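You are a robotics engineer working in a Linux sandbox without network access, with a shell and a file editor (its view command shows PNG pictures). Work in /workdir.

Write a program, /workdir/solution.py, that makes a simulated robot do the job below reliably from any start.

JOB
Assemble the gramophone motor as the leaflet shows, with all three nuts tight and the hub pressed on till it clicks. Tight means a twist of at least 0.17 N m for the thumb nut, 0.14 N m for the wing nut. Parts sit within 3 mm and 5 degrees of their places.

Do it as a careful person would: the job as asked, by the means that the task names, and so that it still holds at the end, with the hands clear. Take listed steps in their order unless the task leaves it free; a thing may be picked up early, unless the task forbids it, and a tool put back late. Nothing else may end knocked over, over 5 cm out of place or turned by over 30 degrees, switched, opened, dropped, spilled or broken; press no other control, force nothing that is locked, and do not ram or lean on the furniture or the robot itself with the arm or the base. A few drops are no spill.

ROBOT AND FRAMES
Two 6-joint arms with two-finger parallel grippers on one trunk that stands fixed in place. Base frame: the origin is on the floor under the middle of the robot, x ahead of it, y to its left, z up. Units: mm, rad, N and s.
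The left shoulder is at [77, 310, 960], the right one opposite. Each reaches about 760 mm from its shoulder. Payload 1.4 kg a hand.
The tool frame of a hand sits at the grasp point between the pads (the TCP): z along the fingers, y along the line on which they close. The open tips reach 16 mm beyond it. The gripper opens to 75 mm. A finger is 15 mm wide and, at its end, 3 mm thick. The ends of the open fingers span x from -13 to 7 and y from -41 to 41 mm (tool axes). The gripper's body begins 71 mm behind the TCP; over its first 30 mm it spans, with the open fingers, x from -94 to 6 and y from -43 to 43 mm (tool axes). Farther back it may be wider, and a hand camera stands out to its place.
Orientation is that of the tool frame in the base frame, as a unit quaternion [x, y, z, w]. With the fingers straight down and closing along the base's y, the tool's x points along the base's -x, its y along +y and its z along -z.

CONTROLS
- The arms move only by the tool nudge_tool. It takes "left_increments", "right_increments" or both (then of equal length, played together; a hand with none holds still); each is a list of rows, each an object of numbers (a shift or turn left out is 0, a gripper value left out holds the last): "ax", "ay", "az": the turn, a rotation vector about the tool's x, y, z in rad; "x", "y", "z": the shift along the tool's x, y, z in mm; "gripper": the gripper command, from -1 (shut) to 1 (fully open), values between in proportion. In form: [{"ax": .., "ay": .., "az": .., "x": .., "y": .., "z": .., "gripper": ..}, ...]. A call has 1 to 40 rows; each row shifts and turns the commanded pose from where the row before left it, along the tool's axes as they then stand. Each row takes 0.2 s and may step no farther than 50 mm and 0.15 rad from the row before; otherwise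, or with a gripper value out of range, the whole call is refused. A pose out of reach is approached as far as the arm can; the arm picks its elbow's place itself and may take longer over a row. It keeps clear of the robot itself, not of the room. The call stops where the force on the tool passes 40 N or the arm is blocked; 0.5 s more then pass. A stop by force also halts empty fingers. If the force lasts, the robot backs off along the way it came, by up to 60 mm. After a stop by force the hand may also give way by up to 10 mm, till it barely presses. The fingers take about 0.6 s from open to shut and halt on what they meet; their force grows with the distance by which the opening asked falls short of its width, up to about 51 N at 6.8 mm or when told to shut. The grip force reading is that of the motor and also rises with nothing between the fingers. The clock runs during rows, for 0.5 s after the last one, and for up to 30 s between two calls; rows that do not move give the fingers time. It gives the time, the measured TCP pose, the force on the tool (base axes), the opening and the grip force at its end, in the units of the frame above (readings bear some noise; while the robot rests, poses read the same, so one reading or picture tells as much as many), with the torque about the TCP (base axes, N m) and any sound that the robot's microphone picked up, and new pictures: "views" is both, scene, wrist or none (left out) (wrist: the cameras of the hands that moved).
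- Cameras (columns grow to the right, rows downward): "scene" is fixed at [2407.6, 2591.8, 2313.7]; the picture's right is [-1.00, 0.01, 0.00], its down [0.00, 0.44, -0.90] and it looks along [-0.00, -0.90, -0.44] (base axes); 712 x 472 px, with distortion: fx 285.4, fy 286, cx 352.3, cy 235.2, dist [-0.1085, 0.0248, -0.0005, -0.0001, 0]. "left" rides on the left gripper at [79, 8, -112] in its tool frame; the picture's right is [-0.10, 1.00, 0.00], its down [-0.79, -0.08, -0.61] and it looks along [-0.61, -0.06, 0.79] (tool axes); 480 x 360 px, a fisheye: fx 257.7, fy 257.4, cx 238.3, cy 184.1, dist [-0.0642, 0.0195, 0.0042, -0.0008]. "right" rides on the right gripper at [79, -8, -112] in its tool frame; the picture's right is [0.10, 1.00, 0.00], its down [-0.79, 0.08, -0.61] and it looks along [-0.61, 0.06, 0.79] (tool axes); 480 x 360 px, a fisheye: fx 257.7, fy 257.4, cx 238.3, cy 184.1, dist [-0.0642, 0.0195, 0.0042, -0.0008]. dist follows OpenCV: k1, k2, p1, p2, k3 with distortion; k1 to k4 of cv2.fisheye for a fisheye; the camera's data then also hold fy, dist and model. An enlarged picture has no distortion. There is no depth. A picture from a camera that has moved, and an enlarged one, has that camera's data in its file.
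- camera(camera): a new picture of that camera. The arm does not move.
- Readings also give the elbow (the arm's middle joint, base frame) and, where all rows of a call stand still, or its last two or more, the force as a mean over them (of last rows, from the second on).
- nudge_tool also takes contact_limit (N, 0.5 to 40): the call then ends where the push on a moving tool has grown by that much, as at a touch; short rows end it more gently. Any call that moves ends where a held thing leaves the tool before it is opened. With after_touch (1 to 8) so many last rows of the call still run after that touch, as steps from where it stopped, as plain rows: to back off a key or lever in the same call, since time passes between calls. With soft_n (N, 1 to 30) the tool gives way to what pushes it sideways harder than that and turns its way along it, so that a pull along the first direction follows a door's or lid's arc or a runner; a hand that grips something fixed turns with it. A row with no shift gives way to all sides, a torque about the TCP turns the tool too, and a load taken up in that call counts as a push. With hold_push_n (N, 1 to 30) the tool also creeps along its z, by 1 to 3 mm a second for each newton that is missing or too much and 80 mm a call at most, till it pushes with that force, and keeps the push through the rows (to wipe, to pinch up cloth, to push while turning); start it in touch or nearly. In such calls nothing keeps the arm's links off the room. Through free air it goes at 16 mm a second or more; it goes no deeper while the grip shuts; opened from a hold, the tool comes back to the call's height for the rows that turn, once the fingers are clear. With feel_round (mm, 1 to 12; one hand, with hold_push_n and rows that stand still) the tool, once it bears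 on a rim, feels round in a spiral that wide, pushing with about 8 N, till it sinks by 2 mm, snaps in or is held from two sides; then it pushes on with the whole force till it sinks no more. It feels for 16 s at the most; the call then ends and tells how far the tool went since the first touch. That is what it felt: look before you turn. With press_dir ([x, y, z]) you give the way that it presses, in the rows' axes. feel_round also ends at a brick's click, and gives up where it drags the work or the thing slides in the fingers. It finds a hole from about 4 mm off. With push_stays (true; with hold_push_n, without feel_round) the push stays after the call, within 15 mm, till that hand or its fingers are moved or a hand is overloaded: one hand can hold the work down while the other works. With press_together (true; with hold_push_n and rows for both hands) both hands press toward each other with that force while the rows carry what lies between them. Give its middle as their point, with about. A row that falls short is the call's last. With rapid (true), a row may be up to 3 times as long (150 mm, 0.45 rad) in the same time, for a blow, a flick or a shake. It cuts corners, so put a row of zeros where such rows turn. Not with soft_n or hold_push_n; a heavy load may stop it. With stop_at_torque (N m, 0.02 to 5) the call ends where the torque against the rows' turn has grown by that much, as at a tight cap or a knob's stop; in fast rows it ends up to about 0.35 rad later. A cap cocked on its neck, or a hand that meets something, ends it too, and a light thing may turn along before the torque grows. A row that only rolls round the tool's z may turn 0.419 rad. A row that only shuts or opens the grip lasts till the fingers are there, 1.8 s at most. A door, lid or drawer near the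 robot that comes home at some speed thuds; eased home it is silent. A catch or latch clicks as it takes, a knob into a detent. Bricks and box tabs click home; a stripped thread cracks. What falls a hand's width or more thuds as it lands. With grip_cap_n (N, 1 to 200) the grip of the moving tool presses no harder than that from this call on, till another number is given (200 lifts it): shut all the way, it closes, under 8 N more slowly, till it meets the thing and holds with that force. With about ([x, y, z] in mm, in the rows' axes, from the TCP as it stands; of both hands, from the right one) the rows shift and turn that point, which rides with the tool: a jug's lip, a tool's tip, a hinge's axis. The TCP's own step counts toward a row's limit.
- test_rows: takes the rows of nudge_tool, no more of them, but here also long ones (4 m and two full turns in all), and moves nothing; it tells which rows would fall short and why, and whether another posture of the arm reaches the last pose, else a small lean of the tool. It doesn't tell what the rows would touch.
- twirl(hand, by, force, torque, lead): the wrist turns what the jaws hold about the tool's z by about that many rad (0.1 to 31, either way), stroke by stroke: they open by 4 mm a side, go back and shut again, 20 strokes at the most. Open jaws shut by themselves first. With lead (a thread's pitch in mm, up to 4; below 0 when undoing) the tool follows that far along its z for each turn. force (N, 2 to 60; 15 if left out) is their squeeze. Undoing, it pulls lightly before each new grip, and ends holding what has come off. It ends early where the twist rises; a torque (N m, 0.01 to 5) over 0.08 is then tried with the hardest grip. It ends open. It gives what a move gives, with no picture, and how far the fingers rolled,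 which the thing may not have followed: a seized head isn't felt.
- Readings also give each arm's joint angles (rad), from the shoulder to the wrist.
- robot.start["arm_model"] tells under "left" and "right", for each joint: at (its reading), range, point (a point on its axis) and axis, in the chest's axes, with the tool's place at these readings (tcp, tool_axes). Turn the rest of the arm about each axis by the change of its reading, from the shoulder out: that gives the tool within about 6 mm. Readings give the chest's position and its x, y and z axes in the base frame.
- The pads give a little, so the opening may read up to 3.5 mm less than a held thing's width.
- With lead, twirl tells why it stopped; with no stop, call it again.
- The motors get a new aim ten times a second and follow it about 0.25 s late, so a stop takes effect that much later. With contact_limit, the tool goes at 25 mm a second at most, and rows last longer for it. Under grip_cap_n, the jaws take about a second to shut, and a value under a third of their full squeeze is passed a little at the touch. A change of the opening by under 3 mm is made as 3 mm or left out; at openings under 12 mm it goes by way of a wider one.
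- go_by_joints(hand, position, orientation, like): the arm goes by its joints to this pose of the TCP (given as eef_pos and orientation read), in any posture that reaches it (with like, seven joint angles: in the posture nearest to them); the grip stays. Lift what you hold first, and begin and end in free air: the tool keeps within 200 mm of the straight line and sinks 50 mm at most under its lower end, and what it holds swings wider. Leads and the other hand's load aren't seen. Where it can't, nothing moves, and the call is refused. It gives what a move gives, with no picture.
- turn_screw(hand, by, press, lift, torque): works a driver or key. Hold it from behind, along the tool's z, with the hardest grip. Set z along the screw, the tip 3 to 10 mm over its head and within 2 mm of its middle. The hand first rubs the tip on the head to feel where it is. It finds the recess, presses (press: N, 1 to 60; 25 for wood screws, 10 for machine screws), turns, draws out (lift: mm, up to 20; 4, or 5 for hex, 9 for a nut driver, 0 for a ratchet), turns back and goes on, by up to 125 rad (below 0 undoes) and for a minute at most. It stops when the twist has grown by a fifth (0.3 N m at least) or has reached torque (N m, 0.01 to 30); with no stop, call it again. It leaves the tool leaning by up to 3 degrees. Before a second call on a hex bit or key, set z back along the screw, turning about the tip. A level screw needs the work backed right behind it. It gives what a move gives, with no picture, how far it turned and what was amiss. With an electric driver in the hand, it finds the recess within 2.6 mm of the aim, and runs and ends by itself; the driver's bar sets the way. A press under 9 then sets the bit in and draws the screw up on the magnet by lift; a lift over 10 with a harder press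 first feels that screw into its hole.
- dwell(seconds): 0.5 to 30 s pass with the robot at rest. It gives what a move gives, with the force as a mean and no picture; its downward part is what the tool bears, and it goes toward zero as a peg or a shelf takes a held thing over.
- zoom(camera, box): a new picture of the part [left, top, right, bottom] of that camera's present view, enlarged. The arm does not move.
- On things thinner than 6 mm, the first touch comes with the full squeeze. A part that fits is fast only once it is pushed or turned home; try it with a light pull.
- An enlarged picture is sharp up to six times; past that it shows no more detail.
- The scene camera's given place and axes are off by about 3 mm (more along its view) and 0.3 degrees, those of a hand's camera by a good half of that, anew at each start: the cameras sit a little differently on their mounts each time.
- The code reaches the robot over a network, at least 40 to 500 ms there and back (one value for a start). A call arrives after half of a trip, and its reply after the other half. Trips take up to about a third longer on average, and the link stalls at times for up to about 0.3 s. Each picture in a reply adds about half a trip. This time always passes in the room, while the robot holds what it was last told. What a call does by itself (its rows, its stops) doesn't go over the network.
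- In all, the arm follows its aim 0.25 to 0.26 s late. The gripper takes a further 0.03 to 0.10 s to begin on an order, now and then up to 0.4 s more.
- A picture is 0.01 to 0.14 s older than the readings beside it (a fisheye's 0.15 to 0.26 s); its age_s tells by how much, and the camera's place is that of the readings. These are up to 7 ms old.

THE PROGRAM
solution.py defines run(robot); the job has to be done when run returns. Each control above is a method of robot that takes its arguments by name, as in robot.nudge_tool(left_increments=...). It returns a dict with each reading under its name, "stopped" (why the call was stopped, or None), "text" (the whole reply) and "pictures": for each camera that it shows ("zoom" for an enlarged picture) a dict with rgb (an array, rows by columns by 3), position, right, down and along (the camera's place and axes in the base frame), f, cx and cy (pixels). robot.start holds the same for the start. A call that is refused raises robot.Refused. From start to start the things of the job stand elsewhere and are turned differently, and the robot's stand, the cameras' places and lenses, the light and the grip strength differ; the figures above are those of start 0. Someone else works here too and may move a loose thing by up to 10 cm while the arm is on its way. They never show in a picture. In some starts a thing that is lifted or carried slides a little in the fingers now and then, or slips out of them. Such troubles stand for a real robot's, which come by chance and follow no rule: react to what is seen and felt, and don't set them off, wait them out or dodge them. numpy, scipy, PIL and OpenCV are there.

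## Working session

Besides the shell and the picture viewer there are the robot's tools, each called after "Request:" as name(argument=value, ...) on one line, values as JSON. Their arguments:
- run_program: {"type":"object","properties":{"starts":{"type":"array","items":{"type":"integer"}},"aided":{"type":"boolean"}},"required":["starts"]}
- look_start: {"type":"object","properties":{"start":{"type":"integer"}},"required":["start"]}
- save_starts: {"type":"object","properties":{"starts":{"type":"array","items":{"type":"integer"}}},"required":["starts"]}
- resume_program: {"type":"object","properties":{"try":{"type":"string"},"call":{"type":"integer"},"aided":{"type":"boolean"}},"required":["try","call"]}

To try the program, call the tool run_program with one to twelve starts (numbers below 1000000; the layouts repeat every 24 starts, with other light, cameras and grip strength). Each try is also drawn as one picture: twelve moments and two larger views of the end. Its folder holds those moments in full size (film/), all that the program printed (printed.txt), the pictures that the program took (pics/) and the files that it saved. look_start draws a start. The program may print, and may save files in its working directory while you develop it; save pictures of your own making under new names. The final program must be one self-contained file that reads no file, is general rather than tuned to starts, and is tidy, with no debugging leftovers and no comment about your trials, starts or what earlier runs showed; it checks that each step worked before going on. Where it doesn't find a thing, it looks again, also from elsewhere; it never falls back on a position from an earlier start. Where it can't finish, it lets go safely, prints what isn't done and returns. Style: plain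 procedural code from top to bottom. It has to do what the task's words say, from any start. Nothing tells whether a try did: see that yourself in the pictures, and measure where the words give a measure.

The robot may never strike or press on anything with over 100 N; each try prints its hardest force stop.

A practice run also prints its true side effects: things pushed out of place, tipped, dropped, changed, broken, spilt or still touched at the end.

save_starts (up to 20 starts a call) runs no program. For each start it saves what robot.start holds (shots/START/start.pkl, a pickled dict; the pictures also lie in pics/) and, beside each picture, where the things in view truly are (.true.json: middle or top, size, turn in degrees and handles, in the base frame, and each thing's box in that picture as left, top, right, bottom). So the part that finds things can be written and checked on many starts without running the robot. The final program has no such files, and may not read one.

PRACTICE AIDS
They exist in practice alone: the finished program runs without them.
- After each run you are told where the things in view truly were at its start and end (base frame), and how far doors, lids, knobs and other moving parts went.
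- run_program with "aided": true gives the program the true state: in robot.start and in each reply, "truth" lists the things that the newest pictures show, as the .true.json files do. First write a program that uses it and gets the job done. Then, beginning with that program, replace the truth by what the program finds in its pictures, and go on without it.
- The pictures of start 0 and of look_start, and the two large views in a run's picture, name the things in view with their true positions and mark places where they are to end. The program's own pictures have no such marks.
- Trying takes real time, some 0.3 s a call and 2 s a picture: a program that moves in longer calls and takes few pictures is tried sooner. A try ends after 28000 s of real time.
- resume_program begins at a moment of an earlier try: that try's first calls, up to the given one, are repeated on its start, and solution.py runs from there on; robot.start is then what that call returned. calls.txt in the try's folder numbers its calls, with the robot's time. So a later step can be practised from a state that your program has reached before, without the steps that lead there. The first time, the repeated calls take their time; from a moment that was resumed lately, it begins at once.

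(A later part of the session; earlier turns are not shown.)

```bash
cd /workdir && ls && wc -l src/*.py && cat mk.sh
```

```text
__pycache__
mk.sh
pics
runs
shots
solution.py
src
start0
tmp
   134 src/10_math.py
   181 src/20_solids.py
   170 src/25_things.py
   170 src/30_vision.py
   384 src/40_arm.py
   115 src/50_survey.py
   199 src/60_grips.py
   166 src/70_handling.py
    95 src/base0.py
    97 src/devhook.py
   149 src/eng0.py
    21 src/exp1.py
    31 src/exp10.py
    13 src/exp11.py
    18 src/exp12.py
    21 src/exp13.py
    36 src/exp14.py
    32 src/exp15.py
    41 src/exp16.py
    32 src/exp17.py
    52 src/exp18.py
    26 src/exp19.py
    28 src/exp2.py
    28 src/exp3.py
    32 src/exp4.py
    21 src/exp5.py
    58 src/exp6.py
    28 src/exp7.py
    17 src/exp8.py
    20 src/exp9.py
  2415 total
#!/bin/bash
# ./mk.sh            final build;  ./mk.sh expN [state.pkl]   dev build
cd /workdir
cat src/[1-8][0-9]_*.py > solution.py
if [ -n "$1" ]; then
  cat src/devhook.py >> solution.py
  if [ -n "$2" ]; then python3 -c "
import base64,zlib,sys
print('STATE=',repr(base64.b64encode(zlib.compress(open('$2','rb').read(),9)).decode()))" >> solution.py; fi
  cat src/$1.py >> solution.py
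fi
python3 -m py_compile solution.py && wc -l solution.py
```

```bash
cd /workdir && cat src/10_math.py src/20_solids.py src/25_things.py
```

```text
"""Assembles the gramophone motor. Lengths are in mm, angles in rad, poses are 4x4 matrices."""
from functools import lru_cache
from types import SimpleNamespace

import cv2
import numpy as np
from scipy.spatial import ConvexHull
from scipy.spatial.transform import Rotation

job = SimpleNamespace()     # what is known while the job runs; filled in by run()


# ---------------------------------------------------------------- poses

UP = np.array([0.0, 0.0, 1.0])
DEG = np.pi / 180


def unit(v):
    v = np.asarray(v, float)
    return v / (np.linalg.norm(v, axis=-1, keepdims=True) + 1e-12)


def rot(v):
    return cv2.Rodrigues(np.asarray(v, float))[0]


def rotvec(R):
    return Rotation.from_matrix(R).as_rotvec()


def pose(R=np.eye(3), p=(0, 0, 0)):
    T = np.eye(4)
    T[:3, :3], T[:3, 3] = R, p
    return T


def shift(x, y, z):
    return pose(p=(x, y, z))


def spin(angle):
    return pose(rot([0, 0, angle]))


def inv(T):
    return pose(T[:3, :3].T, -T[:3, :3].T @ T[:3, 3])


def apply(T, points):
    return np.asarray(points, float) @ T[:3, :3].T + T[:3, 3]


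def twist(x, pivot=np.zeros(3)):
    """The motion that turns by x[3:] about the pivot and shifts by x[:3]."""
    R = rot(x[3:])
    return pose(R, pivot + x[:3] - R @ pivot)


def untwist(T, pivot=np.zeros(3)):
    return np.r_[apply(T, pivot) - pivot, rotvec(T[:3, :3])]


def turn_onto(a, b):
    """The least rotation that takes direction a to direction b."""
    a, b = unit(a), unit(b)
    axis = np.cross(a, b)
    if np.linalg.norm(axis) < 1e-9:
        axis = np.cross(a, [0.6, 0.8, 0.0])
    return rot(unit(axis) * np.arccos(np.clip(a @ b, -1, 1)))


def angle_between(a, b):
    return np.arccos(np.clip(unit(a) @ unit(b), -1, 1))


def heading(T):
    return np.arctan2(T[1, 0], T[0, 0])


def wrap(angle, period=2 * np.pi):
    return (angle + period / 2) % period - period / 2


def downward(yaw, lean):
    """Fingers down with the camera behind them, facing yaw, the tips leaning forward by lean."""
    return rot([0, 0, yaw]) @ rot([0, -lean, 0]) @ np.diag([-1.0, 1.0, -1.0])


# ---------------------------------------------------------------- the arms' geometry

HANDS = {'left': 1.0, 'right': -1.0}
WRIST = np.array([-44.0, 0.0, -166.3])
UPPER_ARM, FOREARM, WRIST_LINK, ELBOW_BEND = 264.0, 252.2, 74.0, 0.2401
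JOINT_LOW = np.array([-2.583, -1.536, ELBOW_BEND + 0.1, -1.536, 0.035, -2.059])
JOINT_HIGH = np.array([3.019, 2.059, 3.054, 1.536, 3.107, 2.059])


def shoulder(hand):
    return np.array([60.0, 300.0 * HANDS[hand], 960.0])


def forward(hand, q):
    """The tool's pose at six joint angles."""
    side = HANDS[hand]
    a, b, c = q[1], q[1] + q[2] - ELBOW_BEND, q[1] + q[2] + q[3]
    out = 20 + UPPER_ARM * np.sin(a) + FOREARM * np.sin(b) + WRIST_LINK * np.sin(c)
    up = UPPER_ARM * np.cos(a) + FOREARM * np.cos(b) + WRIST_LINK * np.cos(c)
    swing = rot([0, 0, -side * q[0]])
    R = swing @ rot([0, c, 0]) @ rot([side * (np.pi / 2 - q[4]), 0, 0]) @ rot([0, 0, -side * q[5]])
    return pose(R, shoulder(hand) + swing @ [out, 0, up] - R @ WRIST)


def backward(hand, T):
    """The six joint angles for a pose of the tool; the elbow is straight if that is too far."""
    side = HANDS[hand]
    w = apply(T, WRIST) - shoulder(hand)
    swing = np.arctan2(w[1], w[0])
    R = rot([0, 0, -swing]) @ T[:3, :3]
    c = np.arctan2(R[0, 2], R[2, 2]) % (2 * np.pi)
    out = np.hypot(w[0], w[1]) - 20 - WRIST_LINK * np.sin(c)
    up = w[2] - WRIST_LINK * np.cos(c)
    cosine = min((out ** 2 + up ** 2 - UPPER_ARM ** 2 - FOREARM ** 2) / (2 * UPPER_ARM * FOREARM), 1.0)
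    bend = np.arccos(cosine)
    a = np.arctan2(out, up) - np.arctan2(FOREARM * np.sin(bend), UPPER_ARM + FOREARM * cosine)
    return np.array([-side * swing, a, bend + ELBOW_BEND, c - a - bend - ELBOW_BEND,
                     np.pi / 2 + side * np.arcsin(np.clip(R[1, 2], -1, 1)),
                     -side * np.arctan2(R[1, 0], R[1, 1])])


def within_limits(hand, T):
    return forward(hand, np.clip(backward(hand, T), JOINT_LOW + 0.01, JOINT_HIGH - 0.01))


# ---------------------------------------------------------------- solids
# A solid holds samples of its visible edges, the rods and convex hulls that hide things behind
# them, and coloured convex lumps that stand for its bulk.

SAMPLE = 0.5
POINT, ALONG, FACE_A, FACE_B, BRIGHT = (slice(i, i + 3) for i in range(0, 15, 3))
LIMB, CREASE, TOOTH = 15, 16, 17


def solid():
    return SimpleNamespace(edges=np.zeros((0, 18)), rods=np.zeros((0, 5)), hulls=[], lumps=[], inset=0.25)


def add_edge(m, points, along, face_a, face_b, bright=(0, 0, 0), limb=0.0, crease=1.0, tooth=0.0):
    """bright points to the edge's brighter side; limb is the radius of a round flank; crease is the
    edge's weight where both of its faces show."""
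    rows = np.zeros((len(points), 18))
    for columns, value in ((POINT, points), (ALONG, along), (FACE_A, face_a), (FACE_B, face_b),
                           (BRIGHT, bright), (LIMB, limb), (CREASE, crease), (TOOTH, tooth)):
        rows[:, columns] = value
    m.edges = np.vstack([m.edges, rows])


def steps_along(length):
    count = max(1, int(length / SAMPLE))
    return (np.arange(count) + 0.5) / count


def add_line(m, a, b, face_a, face_b, **kind):
    a, b = np.asarray(a, float), np.asarray(b, float)
    points = a + np.outer(steps_along(np.linalg.norm(b - a)), b - a)
    add_edge(m, points, unit(b - a), face_a, face_b, **kind)


def spokes(angles):
    return np.c_[np.cos(angles), np.sin(angles), np.zeros(len(angles))]


def add_ring(m, centre, radius, face_a, face_b, hole=False):
    """The faces' normals are given as (outward, upward)."""
    out = spokes(2 * np.pi * steps_along(2 * np.pi * radius))
    add_edge(m, centre + radius * out, np.cross(UP, out), face_a[0] * out + face_a[1] * UP,
             face_b[0] * out + face_b[1] * UP, bright=out * hole)


def add_bore(m, x, y, z, radius, facing=1):
    add_ring(m, (x, y, z), radius, (0, facing), (0, facing), hole=True)


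def add_rod(m, colour, x, y, radius, z0, z1, top_radius=None):
    top_radius = top_radius or radius
    m.rods = np.vstack([m.rods, (x, y, min(radius, top_radius), z0, z1)])
    out = spokes(np.arange(20) * np.pi / 10)
    m.lumps.append((np.vstack([(x, y, z0) + radius * out, (x, y, z1) + top_radius * out]), colour))


def add_lathe(m, colour, profile, x=0.0, y=0.0):
    """A turned piece; its profile of (radius, height) runs from below up. Inner corners get a ring."""
    profile = np.array(profile, float)
    normals = unit(np.diff(profile, axis=0)[:, ::-1] * [1, -1])
    for (radius, z), before, after in zip(profile[1:], normals, normals[1:]):
        add_ring(m, (x, y, z), radius, before, after)
    for (r0, z0), (r1, z1) in zip(profile, profile[1:]):
        if z1 > z0:
            add_rod(m, colour, x, y, r0, z0, z1, r1)
            t = steps_along(z1 - z0)
            for side in (1, -1):
                add_edge(m, (x, y, z0) + np.outer(t * (z1 - z0), UP), UP, 0, 0,
                         limb=side * (r0 + t * (r1 - r0)))


def add_post(m, x, y, radius, z0, z1, point, tip_radius):
    add_lathe(m, 'steel', [(radius, z0), (radius, z1 - point), (tip_radius, z1), (0, z1)], x, y)


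def add_hull(m, colour, corners):
    corners = np.asarray(corners, float)
    m.hulls.append(np.unique(ConvexHull(corners).equations.round(4), axis=0))
    m.lumps.append((corners, colour))


def add_prism(m, colour, base, rise, dark=False, skip=(), **kind):
    """A convex polygon drawn out along rise; the sides listed in skip get no edges."""
    base, rise = np.asarray(base, float), np.asarray(rise, float)
    add_hull(m, colour, np.vstack([base, base + rise]))
    up, following = unit(rise), np.roll(base, -1, 0)
    outs = unit(np.cross(following - base, up))
    outs *= np.sign(((base - base.mean(0)) * outs).sum(1))[:, None]
    for i, (a, b, out) in enumerate(zip(base, following, outs)):
        if i in skip:
            continue
        lines = [(a, b, -up), (a + rise, b + rise, up)]
        if (i - 1) % len(base) not in skip:
            lines.append((a, a + rise, outs[i - 1]))
        for start, end, face in lines:
            add_line(m, start, end, out, face, bright=(out + face) * dark, **kind)


def oblong(x0, x1, y0, y1, z):
    return np.array([(x0, y0, z), (x1, y0, z), (x1, y1, z), (x0, y1, z)], float)


def add_box(m, colour, x0, x1, y0, y1, z0, z1, **kind):
    add_prism(m, colour, oblong(x0, x1, y0, y1, z0), (0, 0, z1 - z0), **kind)


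def add_gear(m, colour, count, tooth, z0, z1, uprights=False):
    """tooth lists the corners of one tooth as (fraction of the pitch, radius)."""
    radii = [radius for _, radius in tooth]
    add_rod(m, colour, 0, 0, max(radii), z0, z1)
    m.rods[-1, 2] = min(radii)
    angles = [(i + part) * 2 * np.pi / count for i in range(count) for part, _ in tooth]
    corners = spokes(angles) * np.tile(radii, count)[:, None]
    outs = unit(np.cross(np.roll(corners, -1, 0) - corners, UP))
    for i, (a, b, out) in enumerate(zip(corners, np.roll(corners, -1, 0), outs)):
        add_line(m, a + z1 * UP, b + z1 * UP, out, UP, tooth=1)
        add_line(m, a + z0 * UP, b + z0 * UP, out, -UP, tooth=1)
        if uprights and radii[i % len(tooth)] == max(radii):
            add_line(m, a + z0 * UP, a + z1 * UP, out, outs[i - 1], tooth=1)


def spur(root, tip):
    return [(-0.4, root), (-0.1, tip), (0.1, tip), (0.4, root)]


def joined(pieces):
    """One solid from upright (solid, pose) pieces; how their teeth are turned counts as unknown."""
    whole = solid()
    for m, T in pieces:
        edges = m.edges[m.edges[:, TOOTH] == 0]
        edges[:, :15] = (edges[:, :15].reshape(-1, 3) @ T[:3, :3].T).reshape(-1, 15)
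        edges[:, POINT] += T[:3, 3]
        whole.edges = np.vstack([whole.edges, edges])
        for x, y, radius, z0, z1 in m.rods:
            x, y, lift = apply(T, (x, y, 0))
            whole.rods = np.vstack([whole.rods, (x, y, radius, z0 + lift, z1 + lift)])
        whole.hulls += [planes @ inv(T) for planes in m.hulls]
        whole.lumps += [(apply(T, corners), colour) for corners, colour in m.lumps]
    return whole


def corners_of(m):
    return np.vstack([corners for corners, _ in m.lumps])


def middle_of(m, T):
    corners = corners_of(m)
    return apply(T, (corners.min(0) + corners.max(0)) / 2)


def size_of(m):
    return np.linalg.norm(np.ptp(corners_of(m), axis=0))


def swollen(m, by):
    """The solid, hiding a little more than it does."""
    return SimpleNamespace(**{**vars(m), 'inset': -by})


def hidden(m, eye, points):
    """Which of the points the solid hides from the eye; all in the solid's frame."""
    rays, inset = eye - points, m.inset
    x, y, radius, z0, z1 = m.rods.T
    px, py = points[:, :1] - x, points[:, 1:2] - y
    a = (rays[:, :2] ** 2).sum(1)[:, None] + 1e-9
    b = px * rays[:, :1] + py * rays[:, 1:2]
    square = b * b - a * (px * px + py * py - (radius - inset) ** 2)
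    root = np.sqrt(np.maximum(square, 0))
    low = (z0 + inset / 2 - points[:, 2:]) / (rays[:, 2:] + 1e-9)
    high = (z1 - inset / 2 - points[:, 2:]) / (rays[:, 2:] + 1e-9)
    enter = np.maximum(np.maximum((-b - root) / a, np.minimum(low, high)), 0)
    leave = np.minimum(np.minimum((-b + root) / a, np.maximum(low, high)), 1)
    covered = ((square > 0) & (enter < leave)).any(1)
    for planes in m.hulls:
        rate = rays @ planes[:, :3].T + 1e-9
        t = -(points @ planes[:, :3].T + planes[:, 3] + inset) / rate
        enter = np.maximum(np.where(rate < 0, t, 0).max(1), 0)
        covered |= enter < np.minimum(np.where(rate > 0, t, 1).min(1), 1)
    return covered


# ---------------------------------------------------------------- the things of the job
# Each stands on z = 0, and a part's origin lies on the axis of its bore. The bed's own frame (x away
# from the robot, y to its left) is the frame in which all the work is planned.

STUD, ARBOR, WHEEL_POST, BUSH, GOVERNOR_POST = 100.0, 50.0, 5.0, -31.0, -59.0     # y on the bed
PLATE_TOP, WASHER_TOP, BRIDGE_LEVEL, BRIDGE_TOP = 16.0, 18.0, 78.0, 86.0          # z on the bed
BRAKE_X, BRAKE_PINS = -31.0, (-46.0, -72.0)
PAWL_PIN, STOP_PIN = (10.9, 23.5), (-5.0, 20.55)
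BOARD_TOP, TABLE_TOP = 0.0, -12.0
BOARD = (-140.0, 160.0, -400.0, 400.0)                                            # the board under the bed


def make_bed():
    m = solid()
    add_box(m, 'dark', -54.6, 54.6, -119.6, 119.6, 0.4, 15.6, dark=True, crease=0)
    label = oblong(-52, -38, 0, 100, PLATE_TOP)
    for a, b in zip(label, np.roll(label, -1, 0)):
        add_line(m, a, b, UP, UP, bright=unit(np.cross(UP, b - a)))
    for y in (STUD, -STUD):
        add_post(m, 0, y, 3, PLATE_TOP, 103, 1.5, 2)
    for y, washer, radius, top, point, tip in ((ARBOR, 7.95, 4, 105, 1.6, 2.95), (WHEEL_POST, 6.95, 3, 85, 2, 1.2),
                                               (GOVERNOR_POST, 6.35, 2.45, 85, 2, 1)):
        add_lathe(m, 'brass', [(washer, PLATE_TOP), (washer, WASHER_TOP), (0, WASHER_TOP)], 0, y)
        add_post(m, 0, y, radius, WASHER_TOP, top, point, tip)
    add_lathe(m, 'brass', [(7.9, PLATE_TOP), (7.9, 36), (0, 36)], 0, BUSH)
    add_bore(m, 0, BUSH, 36, 3.6)
    for y in BRAKE_PINS:
        add_post(m, BRAKE_X, y, 2.25, PLATE_TOP, 25.1, 1.5, 1.4)
    return m


def make_barrel():
    m = solid()
    add_gear(m, 'brass', 72, spur(34.75, 37), 0, 4)
    add_lathe(m, 'dark', [(29, 4), (29, 30.7), (0, 30.7)])
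    add_lathe(m, 'brass', [(8.8, 30.7), (8.8, 32), (0, 32)])
    add_bore(m, 0, 0, 32, 4.25)
    add_bore(m, 0, 0, 0, 4.25, facing=-1)
    return m


def make_spindle():
    m = solid()
    add_lathe(m, 'steel', [(0, 0), (2, 0), (3.45, 2), (3.45, 21.5)])
    add_gear(m, 'red', 44, spur(20.9, 22.6), 21.5, 25.3)
    add_lathe(m, 'steel', [(3.45, 25.3), (3.45, 35)])
    add_lathe(m, 'steel', [(8.7, 35), (8.7, 48)])
    add_lathe(m, 'steel', [(8, 48), (3.45, 48), (3.45, 86.6), (2, 90), (0, 90)])
    return m


def make_second_wheel():
    m = solid()
    add_lathe(m, 'steel', [(9.9, 0), (9.9, 8)])
    add_lathe(m, 'brass', [(6.3, 8), (6.3, 36)])
    add_gear(m, 'brass', 56, spur(27, 28.85), 35.8, 39.75)
    add_lathe(m, 'brass', [(8.85, 39.75), (8.85, 55.7), (0, 55.7)])
    add_bore(m, 0, 0, 55.9, 3.3)
    return m


def make_governor():
    m = solid()
    add_lathe(m, 'steel', [(0, 0), (5, 0), (5, 17), (6.7, 17), (6.7, 27), (4.75, 27), (4.75, 50.6)])
    add_rod(m, 'dark', 0, 0, 13, 37, 47)
    add_lathe(m, 'brass', [(0, 50.6), (16, 50.6), (16, 58), (0, 58)])
    add_bore(m, 0, 0, 58, 2.55)
    return m


def make_brake():
    m = solid()
    add_box(m, 'red', -8.8, 8.8, -18.85, 18.85, 0, 10)
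    add_box(m, 'red', -5.75, 6.8, -6.8, 6.8, 10, 61)
    add_box(m, 'steel', 6.8, 14, -4.8, 4.8, 52, 60)
    for y in (-13, 13):
        add_bore(m, 0, y, 10, 2.9)
    return m


def make_pillar():
    m = solid()
    add_lathe(m, 'steel', [(0, 0.2), (8, 0.2), (8, 61.8), (0, 61.8)])
    add_bore(m, 0, 0, 62, 3.3)
    add_bore(m, 0, 0, 0, 3.3, facing=-1)
    return m


def make_bridge():
    m = solid()
    add_box(m, 'green', -20, 20, -116, 116, 0, 8)
    for y, radius in ((STUD, 3.45), (-STUD, 3.45), (ARBOR, 4.45), (WHEEL_POST, 3.5), (BUSH, 4.35), (GOVERNOR_POST, 2.95)):
        add_bore(m, 0, y, 8, radius)
    add_post(m, *PAWL_PIN, 2.15, 8, 19, 1.1, 1.1)
    add_post(m, *STOP_PIN, 1.5, 8, 15, 1, 0.6)
    return m


def make_thumb_nut():
    m = solid()
    add_lathe(m, 'brass', [(0, 0), (7, 0), (7, 4.2)])
    add_lathe(m, 'brass', [(11.7, 4.2), (11.7, 13.8)])
    add_gear(m, 'brass', 24, [(-0.4, 11.45), (-0.18, 11.93), (0.18, 11.93), (0.4, 11.45)], 4.2, 13.8)
    add_bore(m, 0, 0, 14, 3.35)
    add_bore(m, 0, 0, 0, 3.35, facing=-1)
    return m


def make_ratchet():
    m = solid()
    add_gear(m, 'steel', 24, [(0, 17.25), (0.2, 20.1)], 0, 8, uprights=True)
    add_bore(m, 0, 0, 8, 4.35)
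    add_bore(m, 0, 0, 0, 4.35, facing=-1)
    return m


def make_pawl():
    m = solid()
    add_lathe(m, 'dark', [(0, 0), (5.45, 0), (5.45, 10), (0, 10)])
    add_prism(m, 'dark', [(3.2, -3.7, 0), (20.5, -2, 0), (18.2, 3.05, 0), (3.2, 4.4, 0)], (0, 0, 10), skip=(3,))
    add_bore(m, 0, 0, 10, 2.5)
    add_bore(m, 0, 0, 0, 2.5, facing=-1)
    return m


def make_wing_nut():
    m = solid()
    add_lathe(m, 'steel', [(0, 0), (8, 0), (8, 11.4), (0, 11.4)])
    add_bore(m, 0, 0, 11.4, 4.5)
    add_bore(m, 0, 0, 0, 4.5, facing=-1)
    wing = [(8, 2.3), (21, 8.6), (21.5, 11), (21.5, 20), (13.2, 21), (8, 11.9)]
    for side in (1, -1):
        add_prism(m, 'steel', [(-2, side * y, z) for y, z in wing], (4, 0, 0), skip=(5,))
    return m


def make_hub():
    m = solid()
    add_lathe(m, 'steel', [(0, 0), (10.8, 0), (10.8, 12.6), (24, 12.6), (24, 20.8), (0, 20.8)])
    add_lathe(m, 'red', [(22.2, 20.8), (22.2, 21.8), (0, 21.8)])
    add_lathe(m, 'steel', [(9, 21.8), (3.5, 21.8), (3.5, 29.5), (1.5, 32), (0, 32)])
    return m


def make_peg_board():
    m = solid()
    add_box(m, 'wood', -69.6, 69.6, -109.6, 109.6, 0.4, 7.6, crease=0.3)
    m.hulls = []
    add_lathe(m, 'brass', [(11, 8), (11, 24), (0, 24)], 40, -75)
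    return m


def make_bridge_rest():
    m = solid()
    for y in (-80, 80):
        add_box(m, 'wood', -30, 30, y - 5, y + 5, 0, 10)
    add_box(m, 'wood', -5, 5, -75, 75, 0, 10)
    return m


def make_surroundings():
    """The board, and the room to leave for the leaflet that leans behind it."""
    m = solid()
    add_box(m, 'steel', *BOARD, TABLE_TOP, BOARD_TOP)
    m.hulls[0] = m.hulls[0] @ shift(0, 0, 2)
    for step in range(24):
        m.lumps.append((oblong(188 + 8 * step, 520, -290, 220, 14 * (step + 1)), 'steel'))
    return m
```

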